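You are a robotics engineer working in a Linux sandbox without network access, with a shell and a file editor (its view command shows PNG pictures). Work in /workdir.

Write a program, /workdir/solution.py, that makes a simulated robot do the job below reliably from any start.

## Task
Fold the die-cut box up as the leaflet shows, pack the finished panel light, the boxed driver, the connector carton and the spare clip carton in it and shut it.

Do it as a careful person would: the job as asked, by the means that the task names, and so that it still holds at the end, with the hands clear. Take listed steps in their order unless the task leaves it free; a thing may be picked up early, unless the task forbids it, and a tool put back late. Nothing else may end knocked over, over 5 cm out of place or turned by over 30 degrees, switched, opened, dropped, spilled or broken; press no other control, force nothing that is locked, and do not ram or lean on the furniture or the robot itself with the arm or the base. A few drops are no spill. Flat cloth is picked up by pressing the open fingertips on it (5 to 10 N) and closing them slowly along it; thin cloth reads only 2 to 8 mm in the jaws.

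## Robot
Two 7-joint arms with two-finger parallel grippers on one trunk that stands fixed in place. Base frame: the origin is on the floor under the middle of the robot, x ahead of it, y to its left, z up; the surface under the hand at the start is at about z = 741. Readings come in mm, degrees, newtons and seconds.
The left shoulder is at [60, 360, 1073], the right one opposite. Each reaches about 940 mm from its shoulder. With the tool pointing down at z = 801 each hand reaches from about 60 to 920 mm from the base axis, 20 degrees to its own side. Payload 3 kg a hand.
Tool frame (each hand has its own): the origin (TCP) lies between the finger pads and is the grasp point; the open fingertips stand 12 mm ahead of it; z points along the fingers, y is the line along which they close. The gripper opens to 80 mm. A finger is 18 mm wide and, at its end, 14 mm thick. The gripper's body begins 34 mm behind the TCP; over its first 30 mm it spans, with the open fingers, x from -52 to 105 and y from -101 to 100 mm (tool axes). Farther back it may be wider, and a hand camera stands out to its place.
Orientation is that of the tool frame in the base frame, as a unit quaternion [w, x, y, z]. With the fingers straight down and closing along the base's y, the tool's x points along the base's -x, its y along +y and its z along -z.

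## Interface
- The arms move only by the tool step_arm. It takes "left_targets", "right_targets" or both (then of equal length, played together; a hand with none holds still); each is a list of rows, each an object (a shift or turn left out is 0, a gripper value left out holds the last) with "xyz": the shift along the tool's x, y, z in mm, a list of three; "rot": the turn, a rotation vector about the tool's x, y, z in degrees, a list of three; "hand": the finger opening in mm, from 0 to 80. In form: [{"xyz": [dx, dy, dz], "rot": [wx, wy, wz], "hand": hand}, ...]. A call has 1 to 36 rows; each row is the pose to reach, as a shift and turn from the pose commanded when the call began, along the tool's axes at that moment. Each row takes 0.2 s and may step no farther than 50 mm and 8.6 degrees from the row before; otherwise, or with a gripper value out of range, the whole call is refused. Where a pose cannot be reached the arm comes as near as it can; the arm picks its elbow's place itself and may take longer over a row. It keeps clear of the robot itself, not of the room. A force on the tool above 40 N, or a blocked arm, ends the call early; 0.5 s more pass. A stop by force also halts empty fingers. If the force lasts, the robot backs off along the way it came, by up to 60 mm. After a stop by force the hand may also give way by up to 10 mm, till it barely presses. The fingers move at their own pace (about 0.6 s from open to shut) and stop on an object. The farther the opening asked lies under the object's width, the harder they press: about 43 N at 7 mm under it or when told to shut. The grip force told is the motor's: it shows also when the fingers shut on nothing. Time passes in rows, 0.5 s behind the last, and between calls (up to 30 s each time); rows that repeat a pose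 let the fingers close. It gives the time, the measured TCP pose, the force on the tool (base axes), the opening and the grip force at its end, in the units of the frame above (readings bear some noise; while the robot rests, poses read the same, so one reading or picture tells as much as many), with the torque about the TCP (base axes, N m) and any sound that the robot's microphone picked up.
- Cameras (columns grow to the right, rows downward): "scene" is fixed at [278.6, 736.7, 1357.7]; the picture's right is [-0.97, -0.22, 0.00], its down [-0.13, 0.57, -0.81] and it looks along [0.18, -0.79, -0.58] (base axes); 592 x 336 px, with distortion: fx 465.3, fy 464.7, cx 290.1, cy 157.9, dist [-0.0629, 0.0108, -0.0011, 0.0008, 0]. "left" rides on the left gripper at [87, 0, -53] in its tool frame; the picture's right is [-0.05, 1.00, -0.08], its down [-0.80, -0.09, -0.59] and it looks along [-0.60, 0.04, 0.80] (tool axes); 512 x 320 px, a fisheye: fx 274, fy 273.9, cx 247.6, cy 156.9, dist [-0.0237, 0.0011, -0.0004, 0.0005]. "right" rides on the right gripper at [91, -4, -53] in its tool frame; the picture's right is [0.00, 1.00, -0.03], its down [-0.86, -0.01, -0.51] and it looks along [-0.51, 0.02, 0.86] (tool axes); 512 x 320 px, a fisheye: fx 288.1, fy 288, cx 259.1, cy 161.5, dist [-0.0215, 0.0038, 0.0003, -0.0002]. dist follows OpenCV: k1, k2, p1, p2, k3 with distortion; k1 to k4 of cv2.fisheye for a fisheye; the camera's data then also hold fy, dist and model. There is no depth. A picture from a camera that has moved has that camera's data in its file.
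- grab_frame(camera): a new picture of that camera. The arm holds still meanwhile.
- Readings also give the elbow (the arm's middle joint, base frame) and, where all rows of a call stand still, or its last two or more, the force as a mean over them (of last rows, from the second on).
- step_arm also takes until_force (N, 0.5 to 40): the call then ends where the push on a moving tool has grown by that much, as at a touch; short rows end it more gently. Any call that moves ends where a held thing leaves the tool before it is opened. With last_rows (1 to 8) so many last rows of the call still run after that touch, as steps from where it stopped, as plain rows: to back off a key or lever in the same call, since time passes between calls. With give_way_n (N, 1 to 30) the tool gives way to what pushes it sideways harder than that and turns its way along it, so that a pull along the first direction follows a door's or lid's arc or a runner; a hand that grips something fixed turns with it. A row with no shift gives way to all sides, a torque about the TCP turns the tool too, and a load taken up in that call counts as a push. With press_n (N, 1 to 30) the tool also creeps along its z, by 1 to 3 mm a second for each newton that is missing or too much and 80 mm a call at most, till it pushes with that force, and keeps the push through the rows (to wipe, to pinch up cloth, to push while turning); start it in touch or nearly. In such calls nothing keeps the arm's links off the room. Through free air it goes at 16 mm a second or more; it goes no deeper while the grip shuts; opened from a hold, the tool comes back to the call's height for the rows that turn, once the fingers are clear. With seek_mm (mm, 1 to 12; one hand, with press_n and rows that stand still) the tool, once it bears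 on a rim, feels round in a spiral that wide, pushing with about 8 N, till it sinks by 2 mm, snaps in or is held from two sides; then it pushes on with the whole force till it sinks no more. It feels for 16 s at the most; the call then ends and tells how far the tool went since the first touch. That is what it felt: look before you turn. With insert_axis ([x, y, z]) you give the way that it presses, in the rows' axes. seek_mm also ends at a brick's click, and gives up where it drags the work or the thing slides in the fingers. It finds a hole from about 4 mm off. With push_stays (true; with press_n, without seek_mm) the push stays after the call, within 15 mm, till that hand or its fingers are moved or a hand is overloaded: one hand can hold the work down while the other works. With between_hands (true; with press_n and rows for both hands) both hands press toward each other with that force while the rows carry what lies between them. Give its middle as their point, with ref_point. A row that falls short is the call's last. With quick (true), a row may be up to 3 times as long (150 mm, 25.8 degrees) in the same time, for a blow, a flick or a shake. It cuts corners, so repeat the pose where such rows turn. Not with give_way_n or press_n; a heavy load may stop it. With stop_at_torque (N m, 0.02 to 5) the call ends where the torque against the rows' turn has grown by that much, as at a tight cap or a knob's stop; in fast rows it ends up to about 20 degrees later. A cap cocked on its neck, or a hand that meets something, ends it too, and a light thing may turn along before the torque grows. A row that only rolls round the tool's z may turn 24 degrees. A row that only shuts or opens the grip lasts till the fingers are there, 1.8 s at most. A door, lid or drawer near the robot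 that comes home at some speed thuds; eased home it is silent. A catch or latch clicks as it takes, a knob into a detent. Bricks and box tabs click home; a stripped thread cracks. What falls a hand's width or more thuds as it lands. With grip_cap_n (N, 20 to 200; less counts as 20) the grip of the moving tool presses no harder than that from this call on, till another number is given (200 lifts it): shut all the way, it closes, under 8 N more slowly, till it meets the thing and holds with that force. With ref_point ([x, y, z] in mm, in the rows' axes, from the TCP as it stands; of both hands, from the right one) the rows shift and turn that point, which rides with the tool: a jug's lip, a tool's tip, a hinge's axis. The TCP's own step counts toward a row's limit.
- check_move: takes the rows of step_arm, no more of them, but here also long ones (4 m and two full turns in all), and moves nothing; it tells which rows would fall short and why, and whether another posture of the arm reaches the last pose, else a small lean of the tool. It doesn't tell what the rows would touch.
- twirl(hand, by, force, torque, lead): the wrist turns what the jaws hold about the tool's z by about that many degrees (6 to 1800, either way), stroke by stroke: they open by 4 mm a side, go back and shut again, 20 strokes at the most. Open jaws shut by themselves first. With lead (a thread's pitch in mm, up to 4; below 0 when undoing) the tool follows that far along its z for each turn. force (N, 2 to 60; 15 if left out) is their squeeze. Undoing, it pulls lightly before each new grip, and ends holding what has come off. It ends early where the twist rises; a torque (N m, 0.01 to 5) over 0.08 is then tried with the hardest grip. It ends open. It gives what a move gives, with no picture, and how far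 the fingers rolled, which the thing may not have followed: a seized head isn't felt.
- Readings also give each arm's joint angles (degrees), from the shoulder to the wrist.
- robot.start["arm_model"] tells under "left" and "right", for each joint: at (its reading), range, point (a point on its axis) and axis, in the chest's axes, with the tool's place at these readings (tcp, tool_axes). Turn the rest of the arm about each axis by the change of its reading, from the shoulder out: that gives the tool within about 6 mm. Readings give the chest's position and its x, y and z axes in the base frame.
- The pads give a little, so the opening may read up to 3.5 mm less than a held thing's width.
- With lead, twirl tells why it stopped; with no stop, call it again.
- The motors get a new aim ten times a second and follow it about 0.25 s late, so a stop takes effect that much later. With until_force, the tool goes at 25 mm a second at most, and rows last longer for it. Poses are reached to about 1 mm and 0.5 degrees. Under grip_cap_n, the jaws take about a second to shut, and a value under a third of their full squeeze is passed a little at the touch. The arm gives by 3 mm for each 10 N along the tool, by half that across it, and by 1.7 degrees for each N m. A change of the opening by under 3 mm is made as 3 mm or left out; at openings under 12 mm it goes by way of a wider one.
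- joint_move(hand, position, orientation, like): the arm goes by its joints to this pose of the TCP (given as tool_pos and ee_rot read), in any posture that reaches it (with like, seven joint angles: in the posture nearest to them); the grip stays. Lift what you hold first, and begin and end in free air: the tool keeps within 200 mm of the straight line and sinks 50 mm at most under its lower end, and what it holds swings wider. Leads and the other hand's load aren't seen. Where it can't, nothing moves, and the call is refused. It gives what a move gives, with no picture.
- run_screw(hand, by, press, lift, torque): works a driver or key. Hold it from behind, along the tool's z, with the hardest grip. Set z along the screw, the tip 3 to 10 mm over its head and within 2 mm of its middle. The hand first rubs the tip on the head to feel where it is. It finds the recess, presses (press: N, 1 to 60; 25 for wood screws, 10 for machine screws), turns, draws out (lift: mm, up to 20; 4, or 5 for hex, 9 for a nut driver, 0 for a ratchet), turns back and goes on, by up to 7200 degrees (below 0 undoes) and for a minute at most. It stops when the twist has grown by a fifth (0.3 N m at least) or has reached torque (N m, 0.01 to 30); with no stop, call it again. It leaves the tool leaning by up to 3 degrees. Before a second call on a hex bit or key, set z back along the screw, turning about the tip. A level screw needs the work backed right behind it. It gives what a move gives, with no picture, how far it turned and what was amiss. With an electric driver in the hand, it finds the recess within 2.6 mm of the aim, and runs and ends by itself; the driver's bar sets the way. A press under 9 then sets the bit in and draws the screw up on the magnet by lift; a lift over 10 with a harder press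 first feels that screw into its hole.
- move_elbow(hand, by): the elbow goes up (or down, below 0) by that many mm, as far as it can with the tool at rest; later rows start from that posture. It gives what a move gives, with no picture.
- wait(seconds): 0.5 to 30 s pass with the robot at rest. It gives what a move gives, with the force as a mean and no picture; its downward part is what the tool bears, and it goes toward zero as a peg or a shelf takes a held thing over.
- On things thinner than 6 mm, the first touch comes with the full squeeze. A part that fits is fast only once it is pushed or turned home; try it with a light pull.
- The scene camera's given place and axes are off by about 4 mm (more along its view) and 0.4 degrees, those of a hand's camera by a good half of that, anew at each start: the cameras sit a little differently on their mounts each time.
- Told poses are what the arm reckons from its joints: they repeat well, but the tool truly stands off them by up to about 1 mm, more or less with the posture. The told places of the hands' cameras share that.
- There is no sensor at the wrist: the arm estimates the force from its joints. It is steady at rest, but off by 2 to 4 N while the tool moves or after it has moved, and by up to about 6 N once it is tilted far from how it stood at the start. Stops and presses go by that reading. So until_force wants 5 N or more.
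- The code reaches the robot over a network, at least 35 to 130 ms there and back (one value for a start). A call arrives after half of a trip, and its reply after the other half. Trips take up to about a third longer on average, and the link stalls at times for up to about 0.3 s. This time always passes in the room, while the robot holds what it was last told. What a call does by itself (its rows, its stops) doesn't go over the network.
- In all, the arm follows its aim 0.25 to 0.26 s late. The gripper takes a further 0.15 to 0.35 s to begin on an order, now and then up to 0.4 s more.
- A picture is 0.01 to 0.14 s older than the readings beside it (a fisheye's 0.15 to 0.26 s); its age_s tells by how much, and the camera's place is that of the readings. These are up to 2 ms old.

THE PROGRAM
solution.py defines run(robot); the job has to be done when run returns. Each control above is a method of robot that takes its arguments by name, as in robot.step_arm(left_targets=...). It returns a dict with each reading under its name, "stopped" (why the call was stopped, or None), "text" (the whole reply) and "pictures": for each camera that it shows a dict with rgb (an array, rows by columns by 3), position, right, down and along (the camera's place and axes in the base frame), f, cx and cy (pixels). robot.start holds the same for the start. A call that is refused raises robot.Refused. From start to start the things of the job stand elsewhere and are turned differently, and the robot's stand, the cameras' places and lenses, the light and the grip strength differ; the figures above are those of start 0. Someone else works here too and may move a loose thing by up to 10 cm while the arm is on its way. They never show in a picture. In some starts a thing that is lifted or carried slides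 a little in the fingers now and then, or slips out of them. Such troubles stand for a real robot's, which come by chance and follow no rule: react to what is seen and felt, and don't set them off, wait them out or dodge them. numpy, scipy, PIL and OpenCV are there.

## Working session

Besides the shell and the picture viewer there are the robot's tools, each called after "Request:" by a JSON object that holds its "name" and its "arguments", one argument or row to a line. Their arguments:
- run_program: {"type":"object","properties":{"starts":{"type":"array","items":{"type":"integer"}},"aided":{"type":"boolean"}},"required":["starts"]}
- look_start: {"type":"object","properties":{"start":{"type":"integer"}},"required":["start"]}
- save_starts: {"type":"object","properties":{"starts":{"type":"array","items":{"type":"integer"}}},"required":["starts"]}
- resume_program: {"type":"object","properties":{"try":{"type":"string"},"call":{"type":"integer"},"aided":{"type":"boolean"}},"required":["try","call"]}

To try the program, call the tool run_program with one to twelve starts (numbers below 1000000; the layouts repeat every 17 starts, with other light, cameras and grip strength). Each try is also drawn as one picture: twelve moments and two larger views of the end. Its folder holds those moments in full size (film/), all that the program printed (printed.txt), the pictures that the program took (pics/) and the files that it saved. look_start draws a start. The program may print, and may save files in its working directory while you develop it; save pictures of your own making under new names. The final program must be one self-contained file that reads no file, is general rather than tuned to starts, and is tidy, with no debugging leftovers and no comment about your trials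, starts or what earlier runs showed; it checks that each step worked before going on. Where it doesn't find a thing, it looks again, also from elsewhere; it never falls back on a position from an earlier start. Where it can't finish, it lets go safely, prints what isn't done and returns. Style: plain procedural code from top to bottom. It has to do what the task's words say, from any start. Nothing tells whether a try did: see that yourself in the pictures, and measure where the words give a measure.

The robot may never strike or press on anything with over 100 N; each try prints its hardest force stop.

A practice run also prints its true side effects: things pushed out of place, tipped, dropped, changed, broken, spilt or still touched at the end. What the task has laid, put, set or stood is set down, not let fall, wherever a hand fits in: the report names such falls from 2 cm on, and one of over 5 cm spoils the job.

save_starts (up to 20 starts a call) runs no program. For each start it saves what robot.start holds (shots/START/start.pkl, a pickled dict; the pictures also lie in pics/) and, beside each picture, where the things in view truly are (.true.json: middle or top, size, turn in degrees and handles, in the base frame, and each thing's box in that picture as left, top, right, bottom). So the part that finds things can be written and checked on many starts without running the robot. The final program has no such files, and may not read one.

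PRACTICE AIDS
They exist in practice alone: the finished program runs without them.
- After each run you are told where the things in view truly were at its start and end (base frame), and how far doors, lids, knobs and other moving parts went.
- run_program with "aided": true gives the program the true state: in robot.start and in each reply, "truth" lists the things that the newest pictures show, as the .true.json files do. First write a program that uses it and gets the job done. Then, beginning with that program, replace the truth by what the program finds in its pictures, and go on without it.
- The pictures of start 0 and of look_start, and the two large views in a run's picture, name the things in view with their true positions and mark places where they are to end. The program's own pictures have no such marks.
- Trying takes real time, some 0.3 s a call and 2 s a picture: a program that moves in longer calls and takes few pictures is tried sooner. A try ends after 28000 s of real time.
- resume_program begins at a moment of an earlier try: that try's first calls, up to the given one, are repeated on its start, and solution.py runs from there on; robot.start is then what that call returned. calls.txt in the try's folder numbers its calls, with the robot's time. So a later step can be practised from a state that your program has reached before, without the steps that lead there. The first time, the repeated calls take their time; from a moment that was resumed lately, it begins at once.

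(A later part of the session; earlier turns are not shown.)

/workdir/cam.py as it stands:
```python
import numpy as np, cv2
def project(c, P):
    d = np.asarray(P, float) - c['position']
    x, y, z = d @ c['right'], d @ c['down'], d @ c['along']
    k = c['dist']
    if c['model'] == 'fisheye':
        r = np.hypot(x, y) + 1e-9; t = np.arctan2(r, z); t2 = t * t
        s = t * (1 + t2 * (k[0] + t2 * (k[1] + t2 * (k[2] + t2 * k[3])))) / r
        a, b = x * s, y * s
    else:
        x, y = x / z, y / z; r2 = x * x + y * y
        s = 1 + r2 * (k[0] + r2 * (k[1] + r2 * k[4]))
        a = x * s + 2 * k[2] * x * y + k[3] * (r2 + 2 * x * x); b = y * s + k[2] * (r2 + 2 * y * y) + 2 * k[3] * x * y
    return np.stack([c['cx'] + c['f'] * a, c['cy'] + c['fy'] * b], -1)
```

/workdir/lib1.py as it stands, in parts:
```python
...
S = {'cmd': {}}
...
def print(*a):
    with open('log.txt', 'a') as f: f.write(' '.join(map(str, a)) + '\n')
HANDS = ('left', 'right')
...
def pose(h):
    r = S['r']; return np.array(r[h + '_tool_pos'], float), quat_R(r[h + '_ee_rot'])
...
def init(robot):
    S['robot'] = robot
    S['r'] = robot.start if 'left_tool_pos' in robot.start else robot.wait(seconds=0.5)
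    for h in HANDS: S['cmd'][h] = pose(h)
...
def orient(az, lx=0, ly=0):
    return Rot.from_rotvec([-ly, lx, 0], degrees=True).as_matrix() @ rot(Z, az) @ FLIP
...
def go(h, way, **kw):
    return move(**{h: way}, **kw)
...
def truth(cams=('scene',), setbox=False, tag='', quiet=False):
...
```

View /workdir/v/a.png

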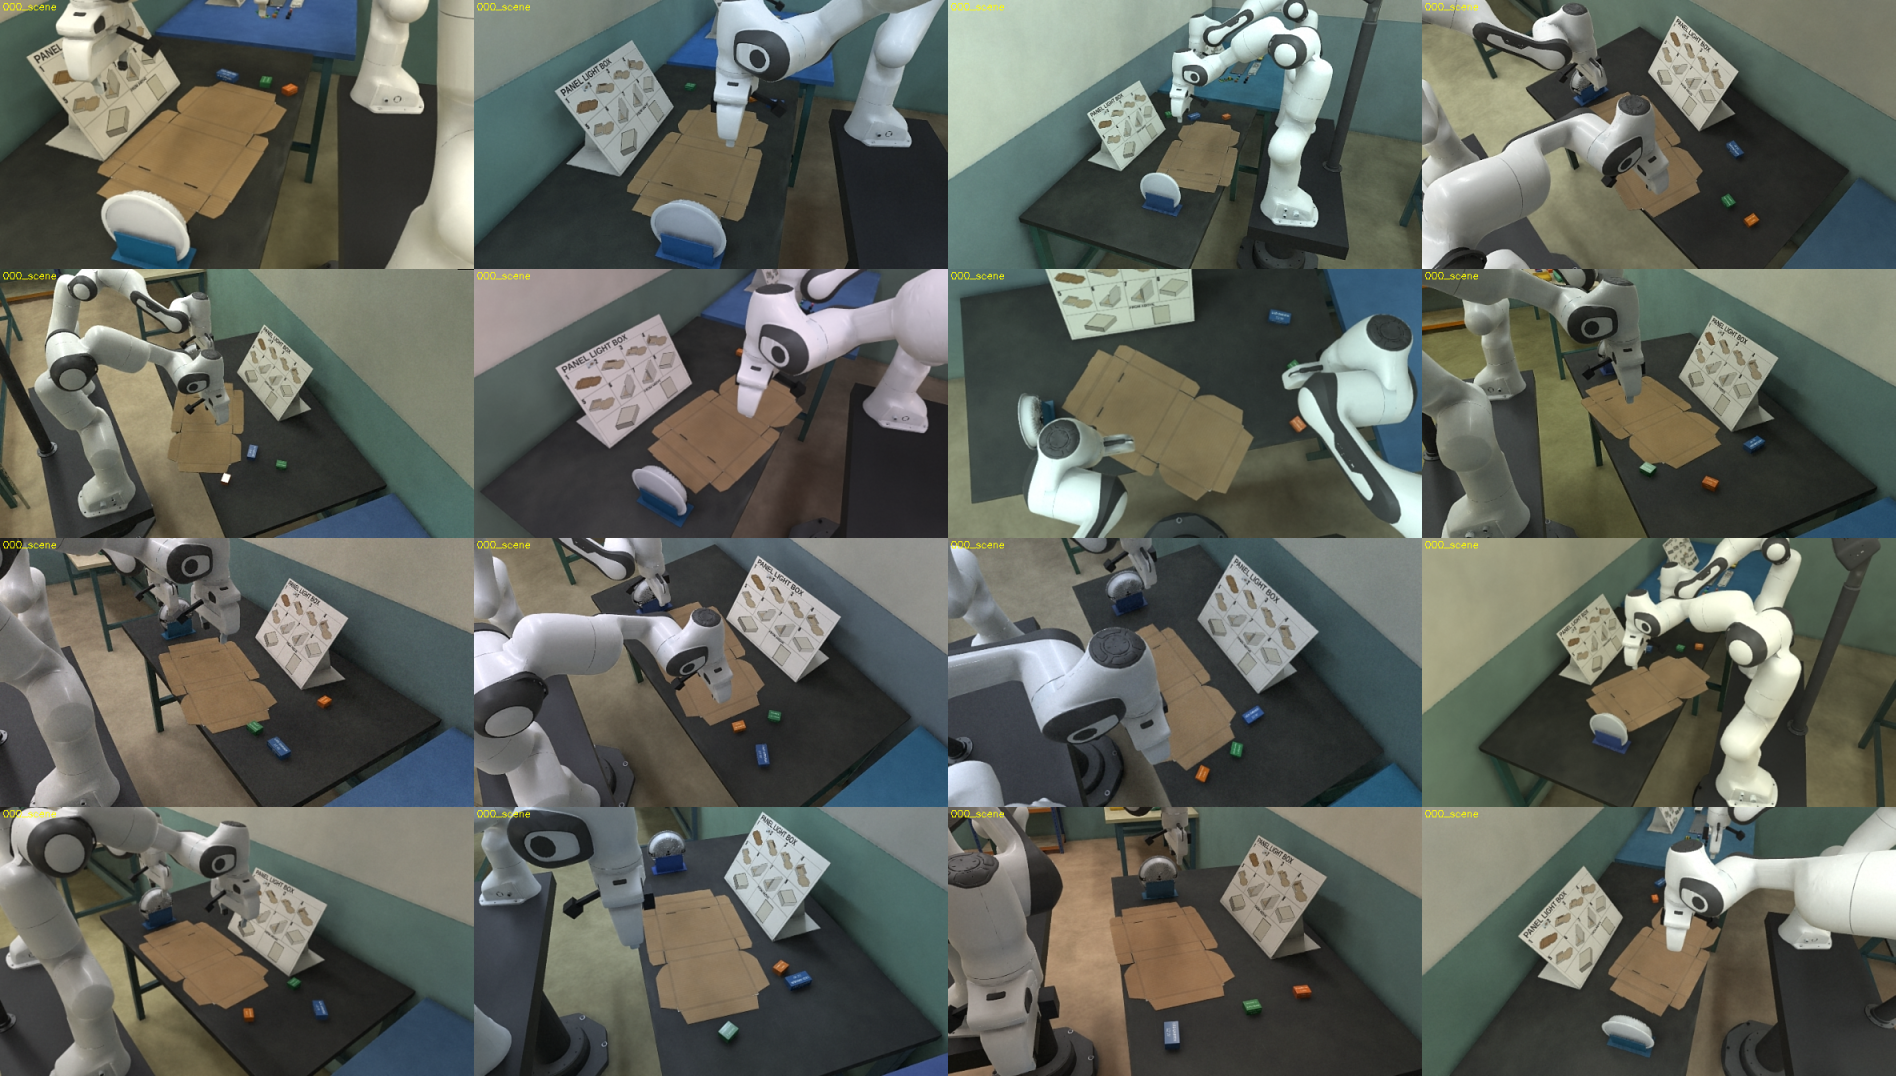

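```bash
cd /workdir && python - <<'EOF'
import json,glob,numpy as np
E=[300,330,290,470,400,430,450,370,415,440,385,335,350,353,485,440,460]
for i in range(17):
    T={}
    for f in glob.glob(f'shots/{i}/pics/*.true.json'):
        d=json.load(open(f)); d=d if isinstance(d,list) else d.get('things',d)
        for t in d: T[t['name']]=t
    L=T.get('box leaflet')
    print(i,E[i],L and (L['centre'],L['size'],L['yaw']),T['die-cut box']['size'],T['die-cut box']['foot_top_z'][0],[T[n]['size'] for n in('finished panel light','boxed driver','connector carton','spare clip carton')] if i<3 else '',T['finished panel light']['tilt'])
print(list(T))
EOF
python - <<'EOF'
import pickle,numpy as np
for i in range(17):
    s=pickle.load(open(f'/workdir/shots/{i}/start.pkl','rb'))
    from scipy.spatial.transform import Rotation as Rot
    o=[]
    for h in('left','right'):
        c=s['pictures'][h];q=s[h+'_ee_rot'];R=Rot.from_quat(q[1:]+q[:1]).as_matrix()
        o.append((np.round(s[h+'_tool_pos']).astype(int).tolist(),np.round(R.T@(c['position']-np.array(s[h+'_tool_pos']))).astype(int).tolist(),np.round(R.T@c['along'],2).tolist(),round(c['f'])))
    print(i,*o)
print({k:v for k,v in c.items() if k!='rgb'})
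EOF
```

```text
0 300 None [239.0, 195.0, 3.0] 741.0 [[170.0, 170.0, 36.0], [70.0, 36.0, 22.0], [42.0, 30.0, 20.0], [42.0, 34.0, 20.0]] 92
1 330 None [239.0, 195.0, 3.0] 732.0 [[170.0, 170.0, 36.0], [70.0, 36.0, 22.0], [42.0, 30.0, 20.0], [42.0, 34.0, 20.0]] 92
2 290 None [239.0, 195.0, 3.0] 748.0 [[170.0, 170.0, 36.0], [70.0, 36.0, 22.0], [42.0, 30.0, 20.0], [42.0, 34.0, 20.0]] 92
3 470 None [239.0, 195.0, 3.0] 739.0  92
4 400 None [239.0, 195.0, 3.0] 748.0  92
5 430 None [239.0, 195.0, 3.0] 743.0  92
6 450 None [239.0, 195.0, 3.0] 738.0  92
7 370 None [239.0, 195.0, 3.0] 737.0  92
8 415 None [239.0, 195.0, 3.0] 744.0  92
9 440 None [239.0, 195.0, 3.0] 747.0  92
10 385 None [239.0, 195.0, 3.0] 736.0  92
11 335 None [239.0, 195.0, 3.0] 739.0  92
12 350 None [239.0, 195.0, 3.0] 731.0  92
13 353 None [239.0, 195.0, 3.0] 748.0  92
14 485 None [239.0, 195.0, 3.0] 747.0  92
15 440 None [239.0, 195.0, 3.0] 740.0  92
16 460 None [239.0, 195.0, 3.0] 731.0  92
['die-cut box', 'finished panel light', 'die-cut box inside', 'boxed driver', 'connector carton', 'spare clip carton', 'die-cut box right front ear', 'die-cut box right side', 'spring clip', 'die-cut box front wall', 'die-cut box wall top', 'die-cut box lid flap', 'die-cut box inner wall', 'die-cut box lid', 'die-cut box right back ear']
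0 ([648, 156, 1020], [86, -1, -53], [-0.6, 0.04, 0.8], 274) ([416, -307, 1025], [91, -4, -52], [-0.51, 0.02, 0.86], 288)
1 ([479, 78, 977], [87, -4, -48], [-0.53, 0.01, 0.85], 283) ([511, -471, 1062], [92, -4, -54], [-0.61, -0.04, 0.79], 291)
2 ([508, 206, 1024], [87, 4, -54], [-0.54, 0.06, 0.84], 283) ([579, -261, 1051], [94, -3, -52], [-0.49, 0.04, 0.87], 278)
3 ([570, 158, 1042], [85, -7, -48], [-0.62, -0.04, 0.78], 274) ([463, -269, 1065], [89, 3, -51], [-0.52, 0.04, 0.86], 273)
4 ([624, 26, 1007], [86, -7, -50], [-0.49, -0.01, 0.87], 264) ([484, -375, 1007], [86, 3, -52], [-0.52, 0.02, 0.85], 288)
5 ([481, 61, 1012], [89, -4, -50], [-0.49, 0.02, 0.87], 279) ([498, -361, 988], [86, 2, -51], [-0.62, -0.03, 0.79], 273)
6 ([502, 162, 991], [90, -3, -54], [-0.62, 0.03, 0.79], 272) ([575, -389, 1074], [91, -2, -51], [-0.58, -0.06, 0.81], 274)
7 ([504, 193, 1028], [84, -6, -50], [-0.6, 0.03, 0.8], 273) ([438, -275, 1044], [89, 5, -52], [-0.55, -0.01, 0.83], 279)
8 ([498, 135, 983], [87, -1, -53], [-0.6, -0.05, 0.8], 276) ([472, -303, 1086], [84, 2, -50], [-0.53, 0.06, 0.85], 290)
9 ([576, 134, 989], [91, 3, -53], [-0.49, -0.03, 0.87], 285) ([553, -305, 999], [86, -6, -49], [-0.55, -0.04, 0.83], 272)
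10 ([595, 184, 1037], [83, -3, -50], [-0.61, 0.05, 0.79], 286) ([417, -307, 1072], [90, -5, -48], [-0.56, -0.02, 0.83], 289)
11 ([504, 135, 1075], [90, 3, -54], [-0.6, -0.04, 0.8], 276) ([504, -314, 984], [91, 4, -48], [-0.59, -0.01, 0.81], 286)
12 ([479, 78, 1006], [88, 5, -52], [-0.51, 0.06, 0.86], 281) ([462, -264, 1069], [87, -6, -52], [-0.59, 0.02, 0.81], 286)
13 ([480, 76, 1022], [87, -1, -52], [-0.54, 0.05, 0.84], 277) ([537, -334, 1068], [83, 5, -48], [-0.61, 0.06, 0.79], 266)
14 ([480, 70, 1023], [92, 5, -54], [-0.59, 0.03, 0.81], 279) ([480, -374, 1055], [87, -4, -54], [-0.49, -0.05, 0.87], 291)
15 ([662, 4, 981], [93, -6, -53], [-0.51, 0.01, 0.86], 281) ([249, -735, 995], [90, 5, -54], [-0.5, -0.04, 0.87], 299)
16 ([575, 15, 1042], [92, -6, -53], [-0.56, 0.02, 0.83], 279) ([494, -451, 1068], [89, -2, -49], [-0.62, -0.06, 0.79], 274)
{'position': array([ 405.1, -453. , 1116.9]), 'right': array([ 0.0947,  0.9954, -0.0055]), 'down': array([ 0.7825, -0.071 ,  0.6186]), 'along': array([ 0.6154, -0.0629, -0.7857]), 'f': 273.9, 'cx': 260.4, 'cy': 162.1, 'fy': 273.9, 'dist': array([-0.006 , -0.0172,  0.0019, -0.0007]), 'model': 'fisheye', 'age_s': 0.234}
```

```bash
cd /workdir && cat > m.py <<'EOF'

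def run(robot):
    init(robot)
    S['B'] = (np.zeros(3), np.eye(3))
    out = []
    for x, lean in ((440, 20), (600, 5)):
        for h, y in (('left', 230), ('right', -360)):
            go(h, [(np.array([x, y, 1080.0]), orient(180, lean), 80)], free=True)
        for h in HANDS:
            r = robot.grab_frame(camera=h)
            out.append(dict(r['pictures'][h], hand=h, pose=pose(h), truth=r.get('truth')))
    pickle.dump(out, open('survey.pkl', 'wb'))
EOF
cat lib1.py m.py > solution.py
```

```text
(no output)
```

Request:
{"name": "run_program", "arguments": {
  "starts": [0,1,2,3,4,5,6,7],
  "aided": true
}}

```text
start 0: the program ran to its end; ended at 6 s after 8 calls; force stops 0; side effects: none; picture: runs/068_start0/film.png
truly, at the start (base frame, mm): die-cut box middle [552.0, 45.0, 743.0], turned 166.0 degrees; finished panel light middle [522.0, 340.0, 830.0], turned -4.0 degrees; die-cut box inside top [551.0, 43.0, 744.0], turned 166.0 degrees; boxed driver middle [542.0, -375.0, 752.0], turned 158.0 degrees; connector carton middle [326.0, -329.0, 751.0], turned 51.0 degrees; spare clip carton middle [408.0, -363.0, 751.0], turned -94.0 degrees; spring clip middle [594.0, 330.0, 829.0], turned to -0.0 degrees (shut 0.0, open 140.0); die-cut box front wall middle [581.0, 166.0, 743.0], turned to -0.0 degrees (shut 90.0, open 0.0); die-cut box wall top middle [588.0, 195.0, 743.0], turned to -0.0 degrees (shut 90.0, open 0.0); die-cut box lid flap middle [468.0, -303.0, 743.0], turned to 0.0 degrees (shut 90.0, open 0.0); die-cut box left front ear middle [723.0, 131.0, 743.0], turned to 0.0 degrees (shut 90.0, open 0.0); die-cut box inner wall middle [595.0, 223.0, 743.0], turned to -0.0 degrees (shut 90.0, open 0.0);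 die-cut box lid middle [495.0, -192.0, 743.0], turned to 0.0 degrees (shut 90.0, open 0.0); die-cut box left side middle [694.0, 11.0, 743.0], turned to 0.0 degrees (shut 90.0, open 0.0); die-cut box right lid wing middle [362.0, -163.0, 743.0], turned to 0.0 degrees (shut 90.0, open 0.0); spring clip middle [449.0, 339.0, 829.0], turned to -0.0 degrees (shut 0.0, open 140.0)
truly, at the end (base frame, mm): die-cut box middle [552.0, 45.0, 743.0], turned 166.0 degrees; finished panel light middle [522.0, 340.0, 830.0], turned -4.0 degrees; die-cut box inside top [551.0, 43.0, 744.0], turned 166.0 degrees; boxed driver middle [542.0, -375.0, 752.0], turned 158.0 degrees; connector carton middle [326.0, -329.0, 751.0], turned 51.0 degrees; spare clip carton middle [408.0, -363.0, 751.0], turned -94.0 degrees; spring clip middle [594.0, 330.0, 829.0], turned to -0.0 degrees (shut 0.0, open 140.0); spring clip middle [449.0, 339.0, 829.0], turned to -0.0 degrees (shut 0.0, open 140.0); die-cut box inner wall middle [595.0, 223.0, 743.0], turned to -0.0 degrees (shut 90.0, open 0.0); die-cut box wall top middle [588.0, 195.0, 743.0], turned to -0.0 degrees (shut 90.0, open 0.0); die-cut box front wall middle [581.0, 166.0, 743.0], turned to -0.0 degrees (shut 90.0, open 0.0); die-cut box left lid wing middle [626.0, -227.0, 743.0], turned to 0.0 degrees (shut 90.0, open 0.0); die-cut box lid flap middle [468.0, -303.0, 743.0], turned to 0.0 degrees (shut 90.0, open 0.0); die-cut box left front ear middle [723.0, 131.0, 743.0], turned to 0.0 degrees (shut 90.0, open 0.0); die-cut box right front ear middle [439.0, 199.0, 743.0], turned to 0.0 degrees (shut 90.0, open 0.0); die-cut box lid middle [495.0, -192.0, 743.0], turned to 0.0 degrees (shut 90.0, open 0.0)
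truly, parts that move: spring clip turns from 0 (shut) to 140 (open) degrees: -0 at the start, -0 to -0 on the way, -0 at the end; die-cut box front wall turns from 90 (shut) to 0 (open) degrees: -0 at the start, -0 to -0 on the way, -0 at the end; die-cut box wall top turns from 90 (shut) to 0 (open) degrees: -0 at the start, -0 to -0 on the way, -0 at the end; die-cut box lid flap turns from 90 (shut) to 0 (open) degrees: 0 at the start, 0 to 0 on the way, 0 at the end; die-cut box left front ear turns from 90 (shut) to 0 (open) degrees: 0 at the start, 0 to 0 on the way, 0 at the end; die-cut box inner wall turns from 90 (shut) to 0 (open) degrees: -0 at the start, -0 to -0 on the way, -0 at the end; die-cut box lid turns from 90 (shut) to 0 (open) degrees: 0 at the start, 0 to 0 on the way, 0 at the end; die-cut box left side turns from 90 (shut) to 0 (open) degrees: 0 at the start, 0 to 0 on the way, 0 at the end

start 1: the program ran to its end; ended at 7 s after 8 calls; force stops 0; side effects: none; picture: runs/068_start1/film.png
truly, at the start (base frame, mm): die-cut box middle [594.0, -31.0, 733.0], turned 175.0 degrees; finished panel light middle [540.0, 247.0, 820.0], turned -3.0 degrees; die-cut box inside top [593.0, -32.0, 735.0], turned 175.0 degrees; boxed driver middle [390.0, -475.0, 743.0], turned -179.0 degrees; connector carton middle [487.0, -505.0, 742.0], turned 40.0 degrees; spare clip carton middle [768.0, -539.0, 742.0], turned 174.0 degrees; spring clip middle [467.0, 245.0, 820.0], turned to -0.0 degrees (shut 0.0, open 140.0); die-cut box right front ear middle [460.0, 106.0, 733.0], turned to 0.0 degrees (shut 90.0, open 0.0); spring clip middle [612.0, 237.0, 820.0], turned to -0.0 degrees (shut 0.0, open 140.0); die-cut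 box right side middle [448.0, -17.0, 733.0], turned to 0.0 degrees (shut 90.0, open 0.0); die-cut box front wall middle [605.0, 93.0, 733.0], turned to -0.0 degrees (shut 90.0, open 0.0); die-cut box wall top middle [608.0, 123.0, 733.0], turned to -0.0 degrees (shut 90.0, open 0.0); die-cut box inner wall middle [610.0, 152.0, 733.0], turned to -0.0 degrees (shut 90.0, open 0.0); die-cut box right back ear middle [437.0, -140.0, 733.0], turned to 0.0 degrees (shut 90.0, open 0.0); die-cut box lid flap middle [561.0, -387.0, 733.0], turned to 0.0 degrees (shut 90.0, open 0.0); die-cut box back wall middle [582.0, -154.0, 733.0], turned to -0.0 degrees (shut 90.0, open 0.0)
truly, at the end (base frame, mm): die-cut box middle [594.0, -31.0, 733.0], turned 175.0 degrees; finished panel light middle [540.0, 247.0, 820.0], turned -3.0 degrees; die-cut box inside top [593.0, -32.0, 735.0], turned 175.0 degrees; boxed driver middle [390.0, -475.0, 743.0], turned -179.0 degrees; connector carton middle [487.0, -505.0, 742.0], turned 40.0 degrees; spare clip carton middle [768.0, -539.0, 742.0], turned 174.0 degrees; spring clip middle [612.0, 237.0, 820.0], turned to -0.0 degrees (shut 0.0, open 140.0); spring clip middle [467.0, 245.0, 820.0], turned to -0.0 degrees (shut 0.0, open 140.0); die-cut box lid flap middle [561.0, -387.0, 733.0], turned to 0.0 degrees (shut 90.0, open 0.0); die-cut box inner wall middle [610.0, 152.0, 733.0], turned to -0.0 degrees (shut 90.0, open 0.0); die-cut box lid middle [571.0, -273.0, 733.0], turned to 0.0 degrees (shut 90.0, open 0.0); die-cut box wall top middle [608.0, 123.0, 733.0], turned to -0.0 degrees (shut 90.0, open 0.0); die-cut box left lid wing middle [706.0, -289.0, 733.0], turned to 0.0 degrees (shut 90.0, open 0.0); die-cut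 box front wall middle [605.0, 93.0, 733.0], turned to -0.0 degrees (shut 90.0, open 0.0); die-cut box right front ear middle [460.0, 106.0, 733.0], turned to 0.0 degrees (shut 90.0, open 0.0); die-cut box right lid wing middle [436.0, -264.0, 733.0], turned to 0.0 degrees (shut 90.0, open 0.0)
truly, parts that move: spring clip turns from 0 (shut) to 140 (open) degrees: -0 at the start, -0 to -0 on the way, -0 at the end; die-cut box right front ear turns from 90 (shut) to 0 (open) degrees: 0 at the start, 0 to 0 on the way, 0 at the end; spring clip turns from 0 (shut) to 140 (open) degrees: -0 at the start, -0 to -0 on the way, -0 at the end; die-cut box right side turns from 90 (shut) to 0 (open) degrees: 0 at the start, 0 to 0 on the way, 0 at the end; die-cut box front wall turns from 90 (shut) to 0 (open) degrees: -0 at the start, -0 to -0 on the way, -0 at the end; die-cut box wall top turns from 90 (shut) to 0 (open) degrees: -0 at the start, -0 to -0 on the way, -0 at the end; die-cut box inner wall turns from 90 (shut) to 0 (open) degrees: -0 at the start, -0 to -0 on the way, -0 at the end; die-cut box right back ear turns from 90 (shut) to 0 (open) degrees: 0 at the start, 0 to 0 on the way, 0 at the end

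start 2: the program ran to its end; ended at 6 s after 8 calls; force stops 0; side effects: none; picture: runs/068_start2/film.png
truly, at the start (base frame, mm): die-cut box middle [450.0, 150.0, 750.0], turned -177.0 degrees; finished panel light middle [509.0, 491.0, 837.0], turned -4.0 degrees; die-cut box inside top [450.0, 148.0, 751.0], turned -177.0 degrees; boxed driver middle [590.0, -259.0, 759.0], turned 52.0 degrees; connector carton middle [410.0, -312.0, 758.0], turned -133.0 degrees; spare clip carton middle [742.0, -240.0, 758.0], turned 125.0 degrees; die-cut box front wall middle [444.0, 274.0, 750.0], turned to -0.0 degrees (shut 90.0, open 0.0); die-cut box left side middle [596.0, 157.0, 750.0], turned to 0.0 degrees (shut 90.0, open 0.0); die-cut box left front ear middle [590.0, 280.0, 750.0], turned to 0.0 degrees (shut 90.0, open 0.0); die-cut box wall top middle [443.0, 304.0, 750.0], turned to -0.0 degrees (shut 90.0, open 0.0); die-cut box inner wall middle [442.0, 333.0, 750.0], turned to -0.0 degrees (shut 90.0, open 0.0); die-cut box lid flap middle [467.0, -208.0, 750.0], turned to 0.0 degrees (shut 90.0, open 0.0); die-cut box back wall middle [456.0, 26.0, 750.0], turned to -0.0 degrees (shut 90.0, open 0.0); die-cut box left back ear middle [602.0, 33.0, 750.0], turned to 0.0 degrees (shut 90.0, open 0.0); spring clip middle [581.0, 481.0, 837.0], turned to -0.0 degrees (shut 0.0, open 140.0); die-cut box left lid wing middle [598.0, -90.0, 750.0], turned to 0.0 degrees (shut 90.0, open 0.0)
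truly, at the end (base frame, mm): die-cut box middle [450.0, 150.0, 750.0], turned -177.0 degrees; finished panel light middle [509.0, 491.0, 837.0], turned -4.0 degrees; die-cut box inside top [450.0, 148.0, 751.0], turned -177.0 degrees; boxed driver middle [590.0, -259.0, 759.0], turned 52.0 degrees; connector carton middle [410.0, -312.0, 758.0], turned -133.0 degrees; spare clip carton middle [742.0, -240.0, 758.0], turned 125.0 degrees; die-cut box left front ear middle [590.0, 280.0, 750.0], turned to 0.0 degrees (shut 90.0, open 0.0); die-cut box left side middle [596.0, 157.0, 750.0], turned to 0.0 degrees (shut 90.0, open 0.0); spring clip middle [581.0, 481.0, 837.0], turned to -0.0 degrees (shut 0.0, open 140.0); box leaflet middle [832.0, 107.0, 881.0], turned -99.0 degrees; die-cut box front wall middle [444.0, 274.0, 750.0], turned to -0.0 degrees (shut 90.0, open 0.0); die-cut box wall top middle [443.0, 304.0, 750.0], turned to -0.0 degrees (shut 90.0, open 0.0); die-cut box inner wall middle [442.0, 333.0, 750.0], turned to -0.0 degrees (shut 90.0, open 0.0); die-cut box left back ear middle [602.0, 33.0, 750.0], turned to 0.0 degrees (shut 90.0, open 0.0); die-cut box lid flap middle [467.0, -208.0, 750.0], turned to 0.0 degrees (shut 90.0, open 0.0); spring clip middle [437.0, 490.0, 837.0], turned to -0.0 degrees (shut 0.0, open 140.0)
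truly, parts that move: die-cut box front wall turns from 90 (shut) to 0 (open) degrees: -0 at the start, -0 to -0 on the way, -0 at the end; die-cut box left side turns from 90 (shut) to 0 (open) degrees: 0 at the start, 0 to 0 on the way, 0 at the end; die-cut box left front ear turns from 90 (shut) to 0 (open) degrees: 0 at the start, 0 to 0 on the way, 0 at the end; die-cut box wall top turns from 90 (shut) to 0 (open) degrees: -0 at the start, -0 to -0 on the way, -0 at the end; die-cut box inner wall turns from 90 (shut) to 0 (open) degrees: -0 at the start, -0 to -0 on the way, -0 at the end; die-cut box lid flap turns from 90 (shut) to 0 (open) degrees: 0 at the start, 0 to 0 on the way, 0 at the end; die-cut box back wall turns from 90 (shut) to 0 (open) degrees: -0 at the start, -0 to -0 on the way, -0 at the end; die-cut box left back ear turns from 90 (shut) to 0 (open) degrees: 0 at the start, 0 to 0 on the way, 0 at the end

start 3: the program ran to its end; ended at 6 s after 8 calls; force stops 0; side effects: none; picture: runs/068_start3/film.png
truly, at the start (base frame, mm): die-cut box middle [662.0, 85.0, 740.0], turned 171.0 degrees; finished panel light middle [669.0, 366.0, 827.0], turned 3.0 degrees; die-cut box inside top [661.0, 83.0, 742.0], turned 171.0 degrees; boxed driver middle [934.0, -261.0, 750.0], turned 78.0 degrees; connector carton middle [757.0, -503.0, 749.0], turned -8.0 degrees; spare clip carton middle [749.0, -401.0, 749.0], turned 81.0 degrees; spring clip middle [596.0, 357.0, 827.0], turned to -0.0 degrees (shut 0.0, open 140.0); die-cut box right side middle [517.0, 107.0, 740.0], turned to 0.0 degrees (shut 90.0, open 0.0); die-cut box right front ear middle [536.0, 229.0, 740.0], turned to 0.0 degrees (shut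 90.0, open 0.0); die-cut box front wall middle [681.0, 208.0, 740.0], turned to -0.0 degrees (shut 90.0, open 0.0); die-cut box wall top middle [685.0, 237.0, 740.0], turned to -0.0 degrees (shut 90.0, open 0.0); die-cut box inner wall middle [690.0, 266.0, 740.0], turned to -0.0 degrees (shut 90.0, open 0.0); spring clip middle [741.0, 364.0, 827.0], turned to -0.0 degrees (shut 0.0, open 140.0); die-cut box right lid wing middle [490.0, -138.0, 740.0], turned to 0.0 degrees (shut 90.0, open 0.0); die-cut box lid flap middle [607.0, -269.0, 740.0], turned to 0.0 degrees (shut 90.0, open 0.0); die-cut box right back ear middle [498.0, -15.0, 740.0], turned to 0.0 degrees (shut 90.0, open 0.0)
truly, at the end (base frame, mm): die-cut box middle [662.0, 85.0, 740.0], turned 171.0 degrees; finished panel light middle [669.0, 366.0, 827.0], turned 3.0 degrees; die-cut box inside top [661.0, 83.0, 742.0], turned 171.0 degrees; boxed driver middle [934.0, -261.0, 750.0], turned 78.0 degrees; connector carton middle [757.0, -503.0, 749.0], turned -8.0 degrees; spare clip carton middle [749.0, -401.0, 749.0], turned 81.0 degrees; spring clip middle [596.0, 357.0, 827.0], turned to -0.0 degrees (shut 0.0, open 140.0); spring clip middle [741.0, 364.0, 827.0], turned to -0.0 degrees (shut 0.0, open 140.0); die-cut box right front ear middle [536.0, 229.0, 740.0], turned to 0.0 degrees (shut 90.0, open 0.0); die-cut box front wall middle [681.0, 208.0, 740.0], turned to -0.0 degrees (shut 90.0, open 0.0); die-cut box wall top middle [685.0, 237.0, 740.0], turned to -0.0 degrees (shut 90.0, open 0.0); die-cut box lid flap middle [607.0, -269.0, 740.0], turned to 0.0 degrees (shut 90.0, open 0.0); die-cut box inner wall middle [690.0, 266.0, 740.0], turned to -0.0 degrees (shut 90.0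, open 0.0); die-cut box right side middle [517.0, 107.0, 740.0], turned to 0.0 degrees (shut 90.0, open 0.0); die-cut box lid middle [625.0, -156.0, 740.0], turned to 0.0 degrees (shut 90.0, open 0.0); die-cut box left front ear middle [825.0, 185.0, 740.0], turned to 0.0 degrees (shut 90.0, open 0.0)
truly, parts that move: spring clip turns from 0 (shut) to 140 (open) degrees: -0 at the start, -0 to -0 on the way, -0 at the end; die-cut box right side turns from 90 (shut) to 0 (open) degrees: 0 at the start, 0 to 0 on the way, 0 at the end; die-cut box right front ear turns from 90 (shut) to 0 (open) degrees: 0 at the start, 0 to 0 on the way, 0 at the end; die-cut box front wall turns from 90 (shut) to 0 (open) degrees: -0 at the start, -0 to -0 on the way, -0 at the end; die-cut box wall top turns from 90 (shut) to 0 (open) degrees: -0 at the start, -0 to -0 on the way, -0 at the end; die-cut box inner wall turns from 90 (shut) to 0 (open) degrees: -0 at the start, -0 to -0 on the way, -0 at the end; spring clip turns from 0 (shut) to 140 (open) degrees: -0 at the start, -0 to -0 on the way, -0 at the end; die-cut box right lid wing turns from 90 (shut) to 0 (open) degrees: 0 at the start, 0 to 0 on the way, 0 at the end

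start 4: the program ran to its end; ended at 7 s after 8 calls; force stops 0; side effects: none; picture: runs/068_start4/film.png
truly, at the start (base frame, mm): die-cut box middle [590.0, -99.0, 750.0], turned 151.0 degrees; finished panel light middle [666.0, 219.0, 836.0], turned -6.0 degrees; die-cut box inside top [590.0, -101.0, 751.0], turned 151.0 degrees; boxed driver middle [640.0, -439.0, 759.0], turned -131.0 degrees; connector carton middle [473.0, -512.0, 758.0], turned -135.0 degrees; spare clip carton middle [716.0, -553.0, 758.0], turned 139.0 degrees; die-cut box front wall middle [651.0, 9.0, 750.0], turned to -0.0 degrees (shut 90.0, open 0.0); die-cut box wall top middle [666.0, 35.0, 750.0], turned to -0.0 degrees (shut 90.0, open 0.0); spring clip middle [593.0, 221.0, 836.0], turned to -0.0 degrees (shut 0.0, open 140.0); die-cut box lid middle [472.0, -312.0, 750.0], turned to 0.0 degrees (shut 90.0, open 0.0); die-cut box inner wall middle [680.0, 61.0, 750.0], turned to -0.0 degrees (shut 90.0, open 0.0); die-cut box lid flap middle [416.0, -412.0, 750.0], turned to 0.0 degrees (shut 90.0, open 0.0); spring clip middle [737.0, 206.0, 836.0], turned to -0.0 degrees (shut 0.0, open 140.0); die-cut box left lid wing middle [589.0, -381.0, 750.0], turned to 0.0 degrees (shut 90.0, open 0.0); die-cut box right front ear middle [523.0, 80.0, 750.0], turned to 0.0 degrees (shut 90.0, open 0.0); die-cut box right side middle [463.0, -28.0, 750.0], turned to 0.0 degrees (shut 90.0, open 0.0)
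truly, at the end (base frame, mm): die-cut box middle [590.0, -99.0, 750.0], turned 151.0 degrees; finished panel light middle [666.0, 219.0, 836.0], turned -6.0 degrees; die-cut box inside top [590.0, -101.0, 751.0], turned 151.0 degrees; boxed driver middle [640.0, -439.0, 759.0], turned -131.0 degrees; connector carton middle [473.0, -512.0, 758.0], turned -135.0 degrees; spare clip carton middle [716.0, -553.0, 758.0], turned 139.0 degrees; spring clip middle [593.0, 221.0, 836.0], turned to -0.0 degrees (shut 0.0, open 140.0); spring clip middle [737.0, 206.0, 836.0], turned to -0.0 degrees (shut 0.0, open 140.0); die-cut box left lid wing middle [589.0, -381.0, 750.0], turned to 0.0 degrees (shut 90.0, open 0.0); die-cut box left back ear middle [658.0, -278.0, 750.0], turned to 0.0 degrees (shut 90.0, open 0.0); die-cut box lid middle [472.0, -312.0, 750.0], turned to 0.0 degrees (shut 90.0, open 0.0); die-cut box back wall middle [530.0, -208.0, 750.0], turned to -0.0 degrees (shut 90.0, open 0.0); die-cut box right front ear middle [523.0, 80.0, 750.0], turned to 0.0 degrees (shut 90.0, open 0.0); die-cut box inner wall middle [680.0, 61.0, 750.0], turned to -0.0 degrees (shut 90.0, open 0.0); die-cut box lid flap middle [416.0, -412.0, 750.0], turned to 0.0 degrees (shut 90.0, open 0.0); die-cut box wall top middle [666.0, 35.0, 750.0], turned to -0.0 degrees (shut 90.0, open 0.0)
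truly, parts that move: die-cut box front wall turns from 90 (shut) to 0 (open) degrees: -0 at the start, -0 to -0 on the way, -0 at the end; die-cut box wall top turns from 90 (shut) to 0 (open) degrees: -0 at the start, -0 to -0 on the way, -0 at the end; spring clip turns from 0 (shut) to 140 (open) degrees: -0 at the start, -0 to -0 on the way, -0 at the end; die-cut box lid turns from 90 (shut) to 0 (open) degrees: 0 at the start, 0 to 0 on the way, 0 at the end; die-cut box inner wall turns from 90 (shut) to 0 (open) degrees: -0 at the start, -0 to -0 on the way, -0 at the end; die-cut box lid flap turns from 90 (shut) to 0 (open) degrees: 0 at the start, 0 to 0 on the way, 0 at the end; spring clip turns from 0 (shut) to 140 (open) degrees: -0 at the start, -0 to -0 on the way, -0 at the end; die-cut box left lid wing turns from 90 (shut) to 0 (open) degrees: 0 at the start, 0 to 0 on the way, 0 at the end

start 5: the program ran to its end; ended at 6 s after 8 calls; force stops 0; side effects: none; picture: runs/068_start5/film.png
truly, at the start (base frame, mm): die-cut box middle [608.0, -6.0, 744.0], turned 159.0 degrees; finished panel light middle [645.0, 289.0, 831.0], turned -7.0 degrees; die-cut box inside top [607.0, -8.0, 746.0], turned 159.0 degrees; boxed driver middle [607.0, -486.0, 754.0], turned 68.0 degrees; connector carton middle [671.0, -496.0, 753.0], turned -8.0 degrees; spare clip carton middle [459.0, -470.0, 753.0], turned 168.0 degrees; die-cut box lid flap middle [477.0, -339.0, 744.0], turned to 0.0 degrees (shut 90.0, open 0.0); die-cut box right side middle [472.0, 47.0, 744.0], turned to 0.0 degrees (shut 90.0, open 0.0); die-cut box lid middle [519.0, -232.0, 744.0], turned to 0.0 degrees (shut 90.0, open 0.0); die-cut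 box right front ear middle [517.0, 162.0, 744.0], turned to 0.0 degrees (shut 90.0, open 0.0); die-cut box left lid wing middle [644.0, -285.0, 744.0], turned to 0.0 degrees (shut 90.0, open 0.0); die-cut box right back ear middle [427.0, -68.0, 744.0], turned to 0.0 degrees (shut 90.0, open 0.0); spring clip middle [572.0, 291.0, 831.0], turned to -0.0 degrees (shut 0.0, open 140.0); die-cut box right lid wing middle [391.0, -186.0, 744.0], turned to 0.0 degrees (shut 90.0, open 0.0); die-cut box front wall middle [653.0, 110.0, 744.0], turned to -0.0 degrees (shut 90.0, open 0.0); die-cut box wall top middle [664.0, 138.0, 744.0], turned to -0.0 degrees (shut 90.0, open 0.0)
truly, at the end (base frame, mm): die-cut box middle [608.0, -6.0, 744.0], turned 159.0 degrees; finished panel light middle [645.0, 289.0, 831.0], turned -7.0 degrees; die-cut box inside top [607.0, -8.0, 746.0], turned 159.0 degrees; boxed driver middle [607.0, -486.0, 754.0], turned 68.0 degrees; connector carton middle [671.0, -496.0, 753.0], turned -8.0 degrees; spare clip carton middle [459.0, -470.0, 753.0], turned 168.0 degrees; spring clip middle [572.0, 291.0, 831.0], turned to -0.0 degrees (shut 0.0, open 140.0); spring clip middle [716.0, 274.0, 831.0], turned to -0.0 degrees (shut 0.0, open 140.0); die-cut box left lid wing middle [644.0, -285.0, 744.0], turned to 0.0 degrees (shut 90.0, open 0.0); die-cut box inner wall middle [674.0, 165.0, 744.0], turned to -0.0 degrees (shut 90.0, open 0.0); die-cut box right front ear middle [517.0, 162.0, 744.0], turned to 0.0 degrees (shut 90.0, open 0.0); die-cut box wall top middle [664.0, 138.0, 744.0], turned to -0.0 degrees (shut 90.0, open 0.0); die-cut box lid flap middle [477.0, -339.0, 744.0], turned to 0.0 degrees (shut 90.0, open 0.0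); die-cut box front wall middle [653.0, 110.0, 744.0], turned to -0.0 degrees (shut 90.0, open 0.0); die-cut box lid middle [519.0, -232.0, 744.0], turned to 0.0 degrees (shut 90.0, open 0.0); die-cut box left back ear middle [699.0, -174.0, 744.0], turned to 0.0 degrees (shut 90.0, open 0.0)
truly, parts that move: die-cut box lid flap turns from 90 (shut) to 0 (open) degrees: 0 at the start, 0 to 0 on the way, 0 at the end; die-cut box right side turns from 90 (shut) to 0 (open) degrees: 0 at the start, 0 to 0 on the way, 0 at the end; die-cut box lid turns from 90 (shut) to 0 (open) degrees: 0 at the start, 0 to 0 on the way, 0 at the end; die-cut box right front ear turns from 90 (shut) to 0 (open) degrees: 0 at the start, 0 to 0 on the way, 0 at the end; die-cut box left lid wing turns from 90 (shut) to 0 (open) degrees: 0 at the start, 0 to 0 on the way, 0 at the end; die-cut box right back ear turns from 90 (shut) to 0 (open) degrees: 0 at the start, 0 to 0 on the way, 0 at the end; spring clip turns from 0 (shut) to 140 (open) degrees: -0 at the start, -0 to -0 on the way, -0 at the end; die-cut box right lid wing turns from 90 (shut) to 0 (open) degrees: 0 at the start, 0 to 0 on the way, 0 at the end

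start 6: the program ran to its end; ended at 6 s after 8 calls; force stops 0; side effects: none; picture: runs/068_start6/film.png
truly, at the start (base frame, mm): die-cut box middle [651.0, 77.0, 739.0], turned 142.0 degrees; finished panel light middle [642.0, 366.0, 826.0], turned 2.0 degrees; die-cut box inside top [650.0, 76.0, 741.0], turned 142.0 degrees; boxed driver middle [883.0, -453.0, 749.0], turned -113.0 degrees; connector carton middle [514.0, -429.0, 748.0], turned 28.0 degrees; spare clip carton middle [698.0, -463.0, 748.0], turned 30.0 degrees; die-cut box right side middle [536.0, 167.0, 739.0], turned to 0.0 degrees (shut 90.0, open 0.0); spring clip middle [570.0, 358.0, 826.0], turned to -0.0 degrees (shut 0.0, open 140.0); die-cut box right back ear middle [460.0, 69.0, 739.0], turned to 0.0 degrees (shut 90.0, open 0.0); die-cut box right front ear middle [612.0, 264.0, 739.0], turned to 0.0 degrees (shut 90.0, open 0.0); die-cut box back wall middle [575.0, -21.0, 739.0], turned to -0.0 degrees (shut 90.0, open 0.0); spring clip middle [715.0, 362.0, 826.0], turned to -0.0 degrees (shut 0.0, open 140.0); die-cut box front wall middle [728.0, 175.0, 739.0], turned to -0.0 degrees (shut 90.0, open 0.0); die-cut box right lid wing middle [392.0, -34.0, 739.0], turned to 0.0 degrees (shut 90.0, open 0.0); die-cut box wall top middle [746.0, 199.0, 739.0], turned to -0.0 degrees (shut 90.0, open 0.0); die-cut box inner wall middle [764.0, 222.0, 739.0], turned to -0.0 degrees (shut 90.0, open 0.0)
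truly, at the end (base frame, mm): die-cut box middle [651.0, 77.0, 739.0], turned 142.0 degrees; finished panel light middle [642.0, 366.0, 826.0], turned 2.0 degrees; die-cut box inside top [650.0, 76.0, 741.0], turned 142.0 degrees; boxed driver middle [883.0, -453.0, 749.0], turned -113.0 degrees; connector carton middle [514.0, -429.0, 748.0], turned 28.0 degrees; spare clip carton middle [698.0, -463.0, 748.0], turned 30.0 degrees; spring clip middle [570.0, 358.0, 826.0], turned to -0.0 degrees (shut 0.0, open 140.0); die-cut box right front ear middle [612.0, 264.0, 739.0], turned to 0.0 degrees (shut 90.0, open 0.0); die-cut box right side middle [536.0, 167.0, 739.0], turned to 0.0 degrees (shut 90.0, open 0.0); die-cut box front wall middle [728.0, 175.0, 739.0], turned to -0.0 degrees (shut 90.0, open 0.0); die-cut box wall top middle [746.0, 199.0, 739.0], turned to -0.0 degrees (shut 90.0, open 0.0); die-cut box left lid wing middle [607.0, -201.0, 739.0], turned to 0.0 degrees (shut 90.0, open 0.0); die-cut box inner wall middle [764.0, 222.0, 739.0], turned to -0.0 degrees (shut 90.0, open 0.0); die-cut box right back ear middle [460.0, 69.0, 739.0], turned to 0.0 degrees (shut 90.0, open 0.0); die-cut box lid flap middle [432.0, -206.0, 739.0], turned to 0.0 degrees (shut 90.0, open 0.0); die-cut box back wall middle [575.0, -21.0, 739.0], turned to -0.0 degrees (shut 90.0, open 0.0)
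truly, parts that move: die-cut box right side turns from 90 (shut) to 0 (open) degrees: 0 at the start, 0 to 0 on the way, 0 at the end; spring clip turns from 0 (shut) to 140 (open) degrees: -0 at the start, -0 to -0 on the way, -0 at the end; die-cut box right back ear turns from 90 (shut) to 0 (open) degrees: 0 at the start, 0 to 0 on the way, 0 at the end; die-cut box right front ear turns from 90 (shut) to 0 (open) degrees: 0 at the start, 0 to 0 on the way, 0 at the end; die-cut box back wall turns from 90 (shut) to 0 (open) degrees: -0 at the start, -0 to -0 on the way, -0 at the end; spring clip turns from 0 (shut) to 140 (open) degrees: -0 at the start, -0 to -0 on the way, -0 at the end; die-cut box front wall turns from 90 (shut) to 0 (open) degrees: -0 at the start, -0 to -0 on the way, -0 at the end; die-cut box right lid wing turns from 90 (shut) to 0 (open) degrees: 0 at the start, 0 to 0 on the way, 0 at the end

start 7: the program ran to its end; ended at 6 s after 8 calls; force stops 0; side effects: none; picture: runs/068_start7/film.png
truly, at the start (base frame, mm): die-cut box middle [545.0, 85.0, 738.0], turned -161.0 degrees; finished panel light middle [536.0, 384.0, 825.0], turned 6.0 degrees; die-cut box inside top [545.0, 84.0, 740.0], turned -161.0 degrees; boxed driver middle [865.0, -284.0, 748.0], turned -160.0 degrees; connector carton middle [652.0, -403.0, 747.0], turned -48.0 degrees; spare clip carton middle [490.0, -290.0, 747.0], turned 127.0 degrees; spring clip middle [464.0, 370.0, 825.0], turned to -0.0 degrees (shut 0.0, open 140.0); die-cut box front wall middle [503.0, 202.0, 738.0], turned to -0.0 degrees (shut 90.0, open 0.0); die-cut box wall top middle [493.0, 231.0, 738.0], turned to -0.0 degrees (shut 90.0,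 open 0.0); die-cut box inner wall middle [483.0, 258.0, 738.0], turned to -0.0 degrees (shut 90.0, open 0.0); spring clip middle [609.0, 385.0, 825.0], turned to -0.0 degrees (shut 0.0, open 140.0); die-cut box right lid wing middle [499.0, -193.0, 738.0], turned to 0.0 degrees (shut 90.0, open 0.0); die-cut box right front ear middle [366.0, 153.0, 738.0], turned to -0.0 degrees (shut 90.0, open 0.0); die-cut box left front ear middle [641.0, 250.0, 738.0], turned to 0.0 degrees (shut 90.0, open 0.0); die-cut box right side middle [407.0, 37.0, 738.0], turned to 0.0 degrees (shut 90.0, open 0.0); die-cut box left side middle [682.0, 134.0, 738.0], turned to 0.0 degrees (shut 90.0, open 0.0)
truly, at the end (base frame, mm): die-cut box middle [545.0, 85.0, 738.0], turned -161.0 degrees; finished panel light middle [536.0, 384.0, 825.0], turned 6.0 degrees; die-cut box inside top [545.0, 84.0, 740.0], turned -161.0 degrees; boxed driver middle [865.0, -284.0, 748.0], turned -160.0 degrees; connector carton middle [652.0, -403.0, 747.0], turned -48.0 degrees; spare clip carton middle [490.0, -290.0, 747.0], turned 127.0 degrees; spring clip middle [609.0, 385.0, 825.0], turned to -0.0 degrees (shut 0.0, open 140.0); spring clip middle [464.0, 370.0, 825.0], turned to -0.0 degrees (shut 0.0, open 140.0); die-cut box left front ear middle [641.0, 250.0, 738.0], turned to 0.0 degrees (shut 90.0, open 0.0); die-cut box front wall middle [503.0, 202.0, 738.0], turned to -0.0 degrees (shut 90.0, open 0.0); die-cut box wall top middle [493.0, 231.0, 738.0], turned to -0.0 degrees (shut 90.0, open 0.0); die-cut box inner wall middle [483.0, 258.0, 738.0], turned to -0.0 degrees (shut 90.0, open 0.0); die-cut box lid flap middle [664.0, -252.0, 738.0], turned to 0.0 degrees (shut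 90.0, open 0.0); die-cut box left side middle [682.0, 134.0, 738.0], turned to 0.0 degrees (shut 90.0, open 0.0); die-cut box right lid wing middle [499.0, -193.0, 738.0], turned to 0.0 degrees (shut 90.0, open 0.0); die-cut box lid middle [626.0, -144.0, 738.0], turned to 0.0 degrees (shut 90.0, open 0.0)
truly, parts that move: spring clip turns from 0 (shut) to 140 (open) degrees: -0 at the start, -0 to -0 on the way, -0 at the end; die-cut box front wall turns from 90 (shut) to 0 (open) degrees: -0 at the start, -0 to -0 on the way, -0 at the end; die-cut box wall top turns from 90 (shut) to 0 (open) degrees: -0 at the start, -0 to -0 on the way, -0 at the end; die-cut box inner wall turns from 90 (shut) to 0 (open) degrees: -0 at the start, -0 to -0 on the way, -0 at the end; spring clip turns from 0 (shut) to 140 (open) degrees: -0 at the start, -0 to -0 on the way, -0 at the end; die-cut box right lid wing turns from 90 (shut) to 0 (open) degrees: 0 at the start, 0 to 0 on the way, 0 at the end; die-cut box right front ear turns from 90 (shut) to 0 (open) degrees: -0 at the start, -0 to -0 on the way, -0 at the end; die-cut box left front ear turns from 90 (shut) to 0 (open) degrees: 0 at the start, 0 to 0 on the way, 0 at the end
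```

```bash
cd /workdir; ls runs | tail -8
```

```text
068_start0
068_start1
068_start2
068_start3
068_start4
068_start5
068_start6
068_start7
```

```bash
cd /workdir
cat > ortho.py <<'EOF'
import pickle,numpy as np,cv2,sys
from cam import project
def ortho(c,z,step=3):
    X,Y=np.meshgrid(np.arange(1150,150,-step),np.arange(700,-900,-step),indexing='ij')
    uv=project(c,np.dstack([X,Y,np.full(X.shape,z)])).astype(np.float32)
    return cv2.remap(c['rgb'],uv[...,0],uv[...,1],cv2.INTER_LINEAR)
rows=[]
for i in map(int,sys.argv[1:]):
    V=pickle.load(open(f'runs/068_start{i}/survey.pkl','rb'))
    rows.append(np.hstack([ortho(c,741,3.4) for c in V]))
cv2.imwrite('v/a.png',np.vstack(rows)[...,::-1])
EOF
python ortho.py 0 2 3 5
```

```text
(no output)
```

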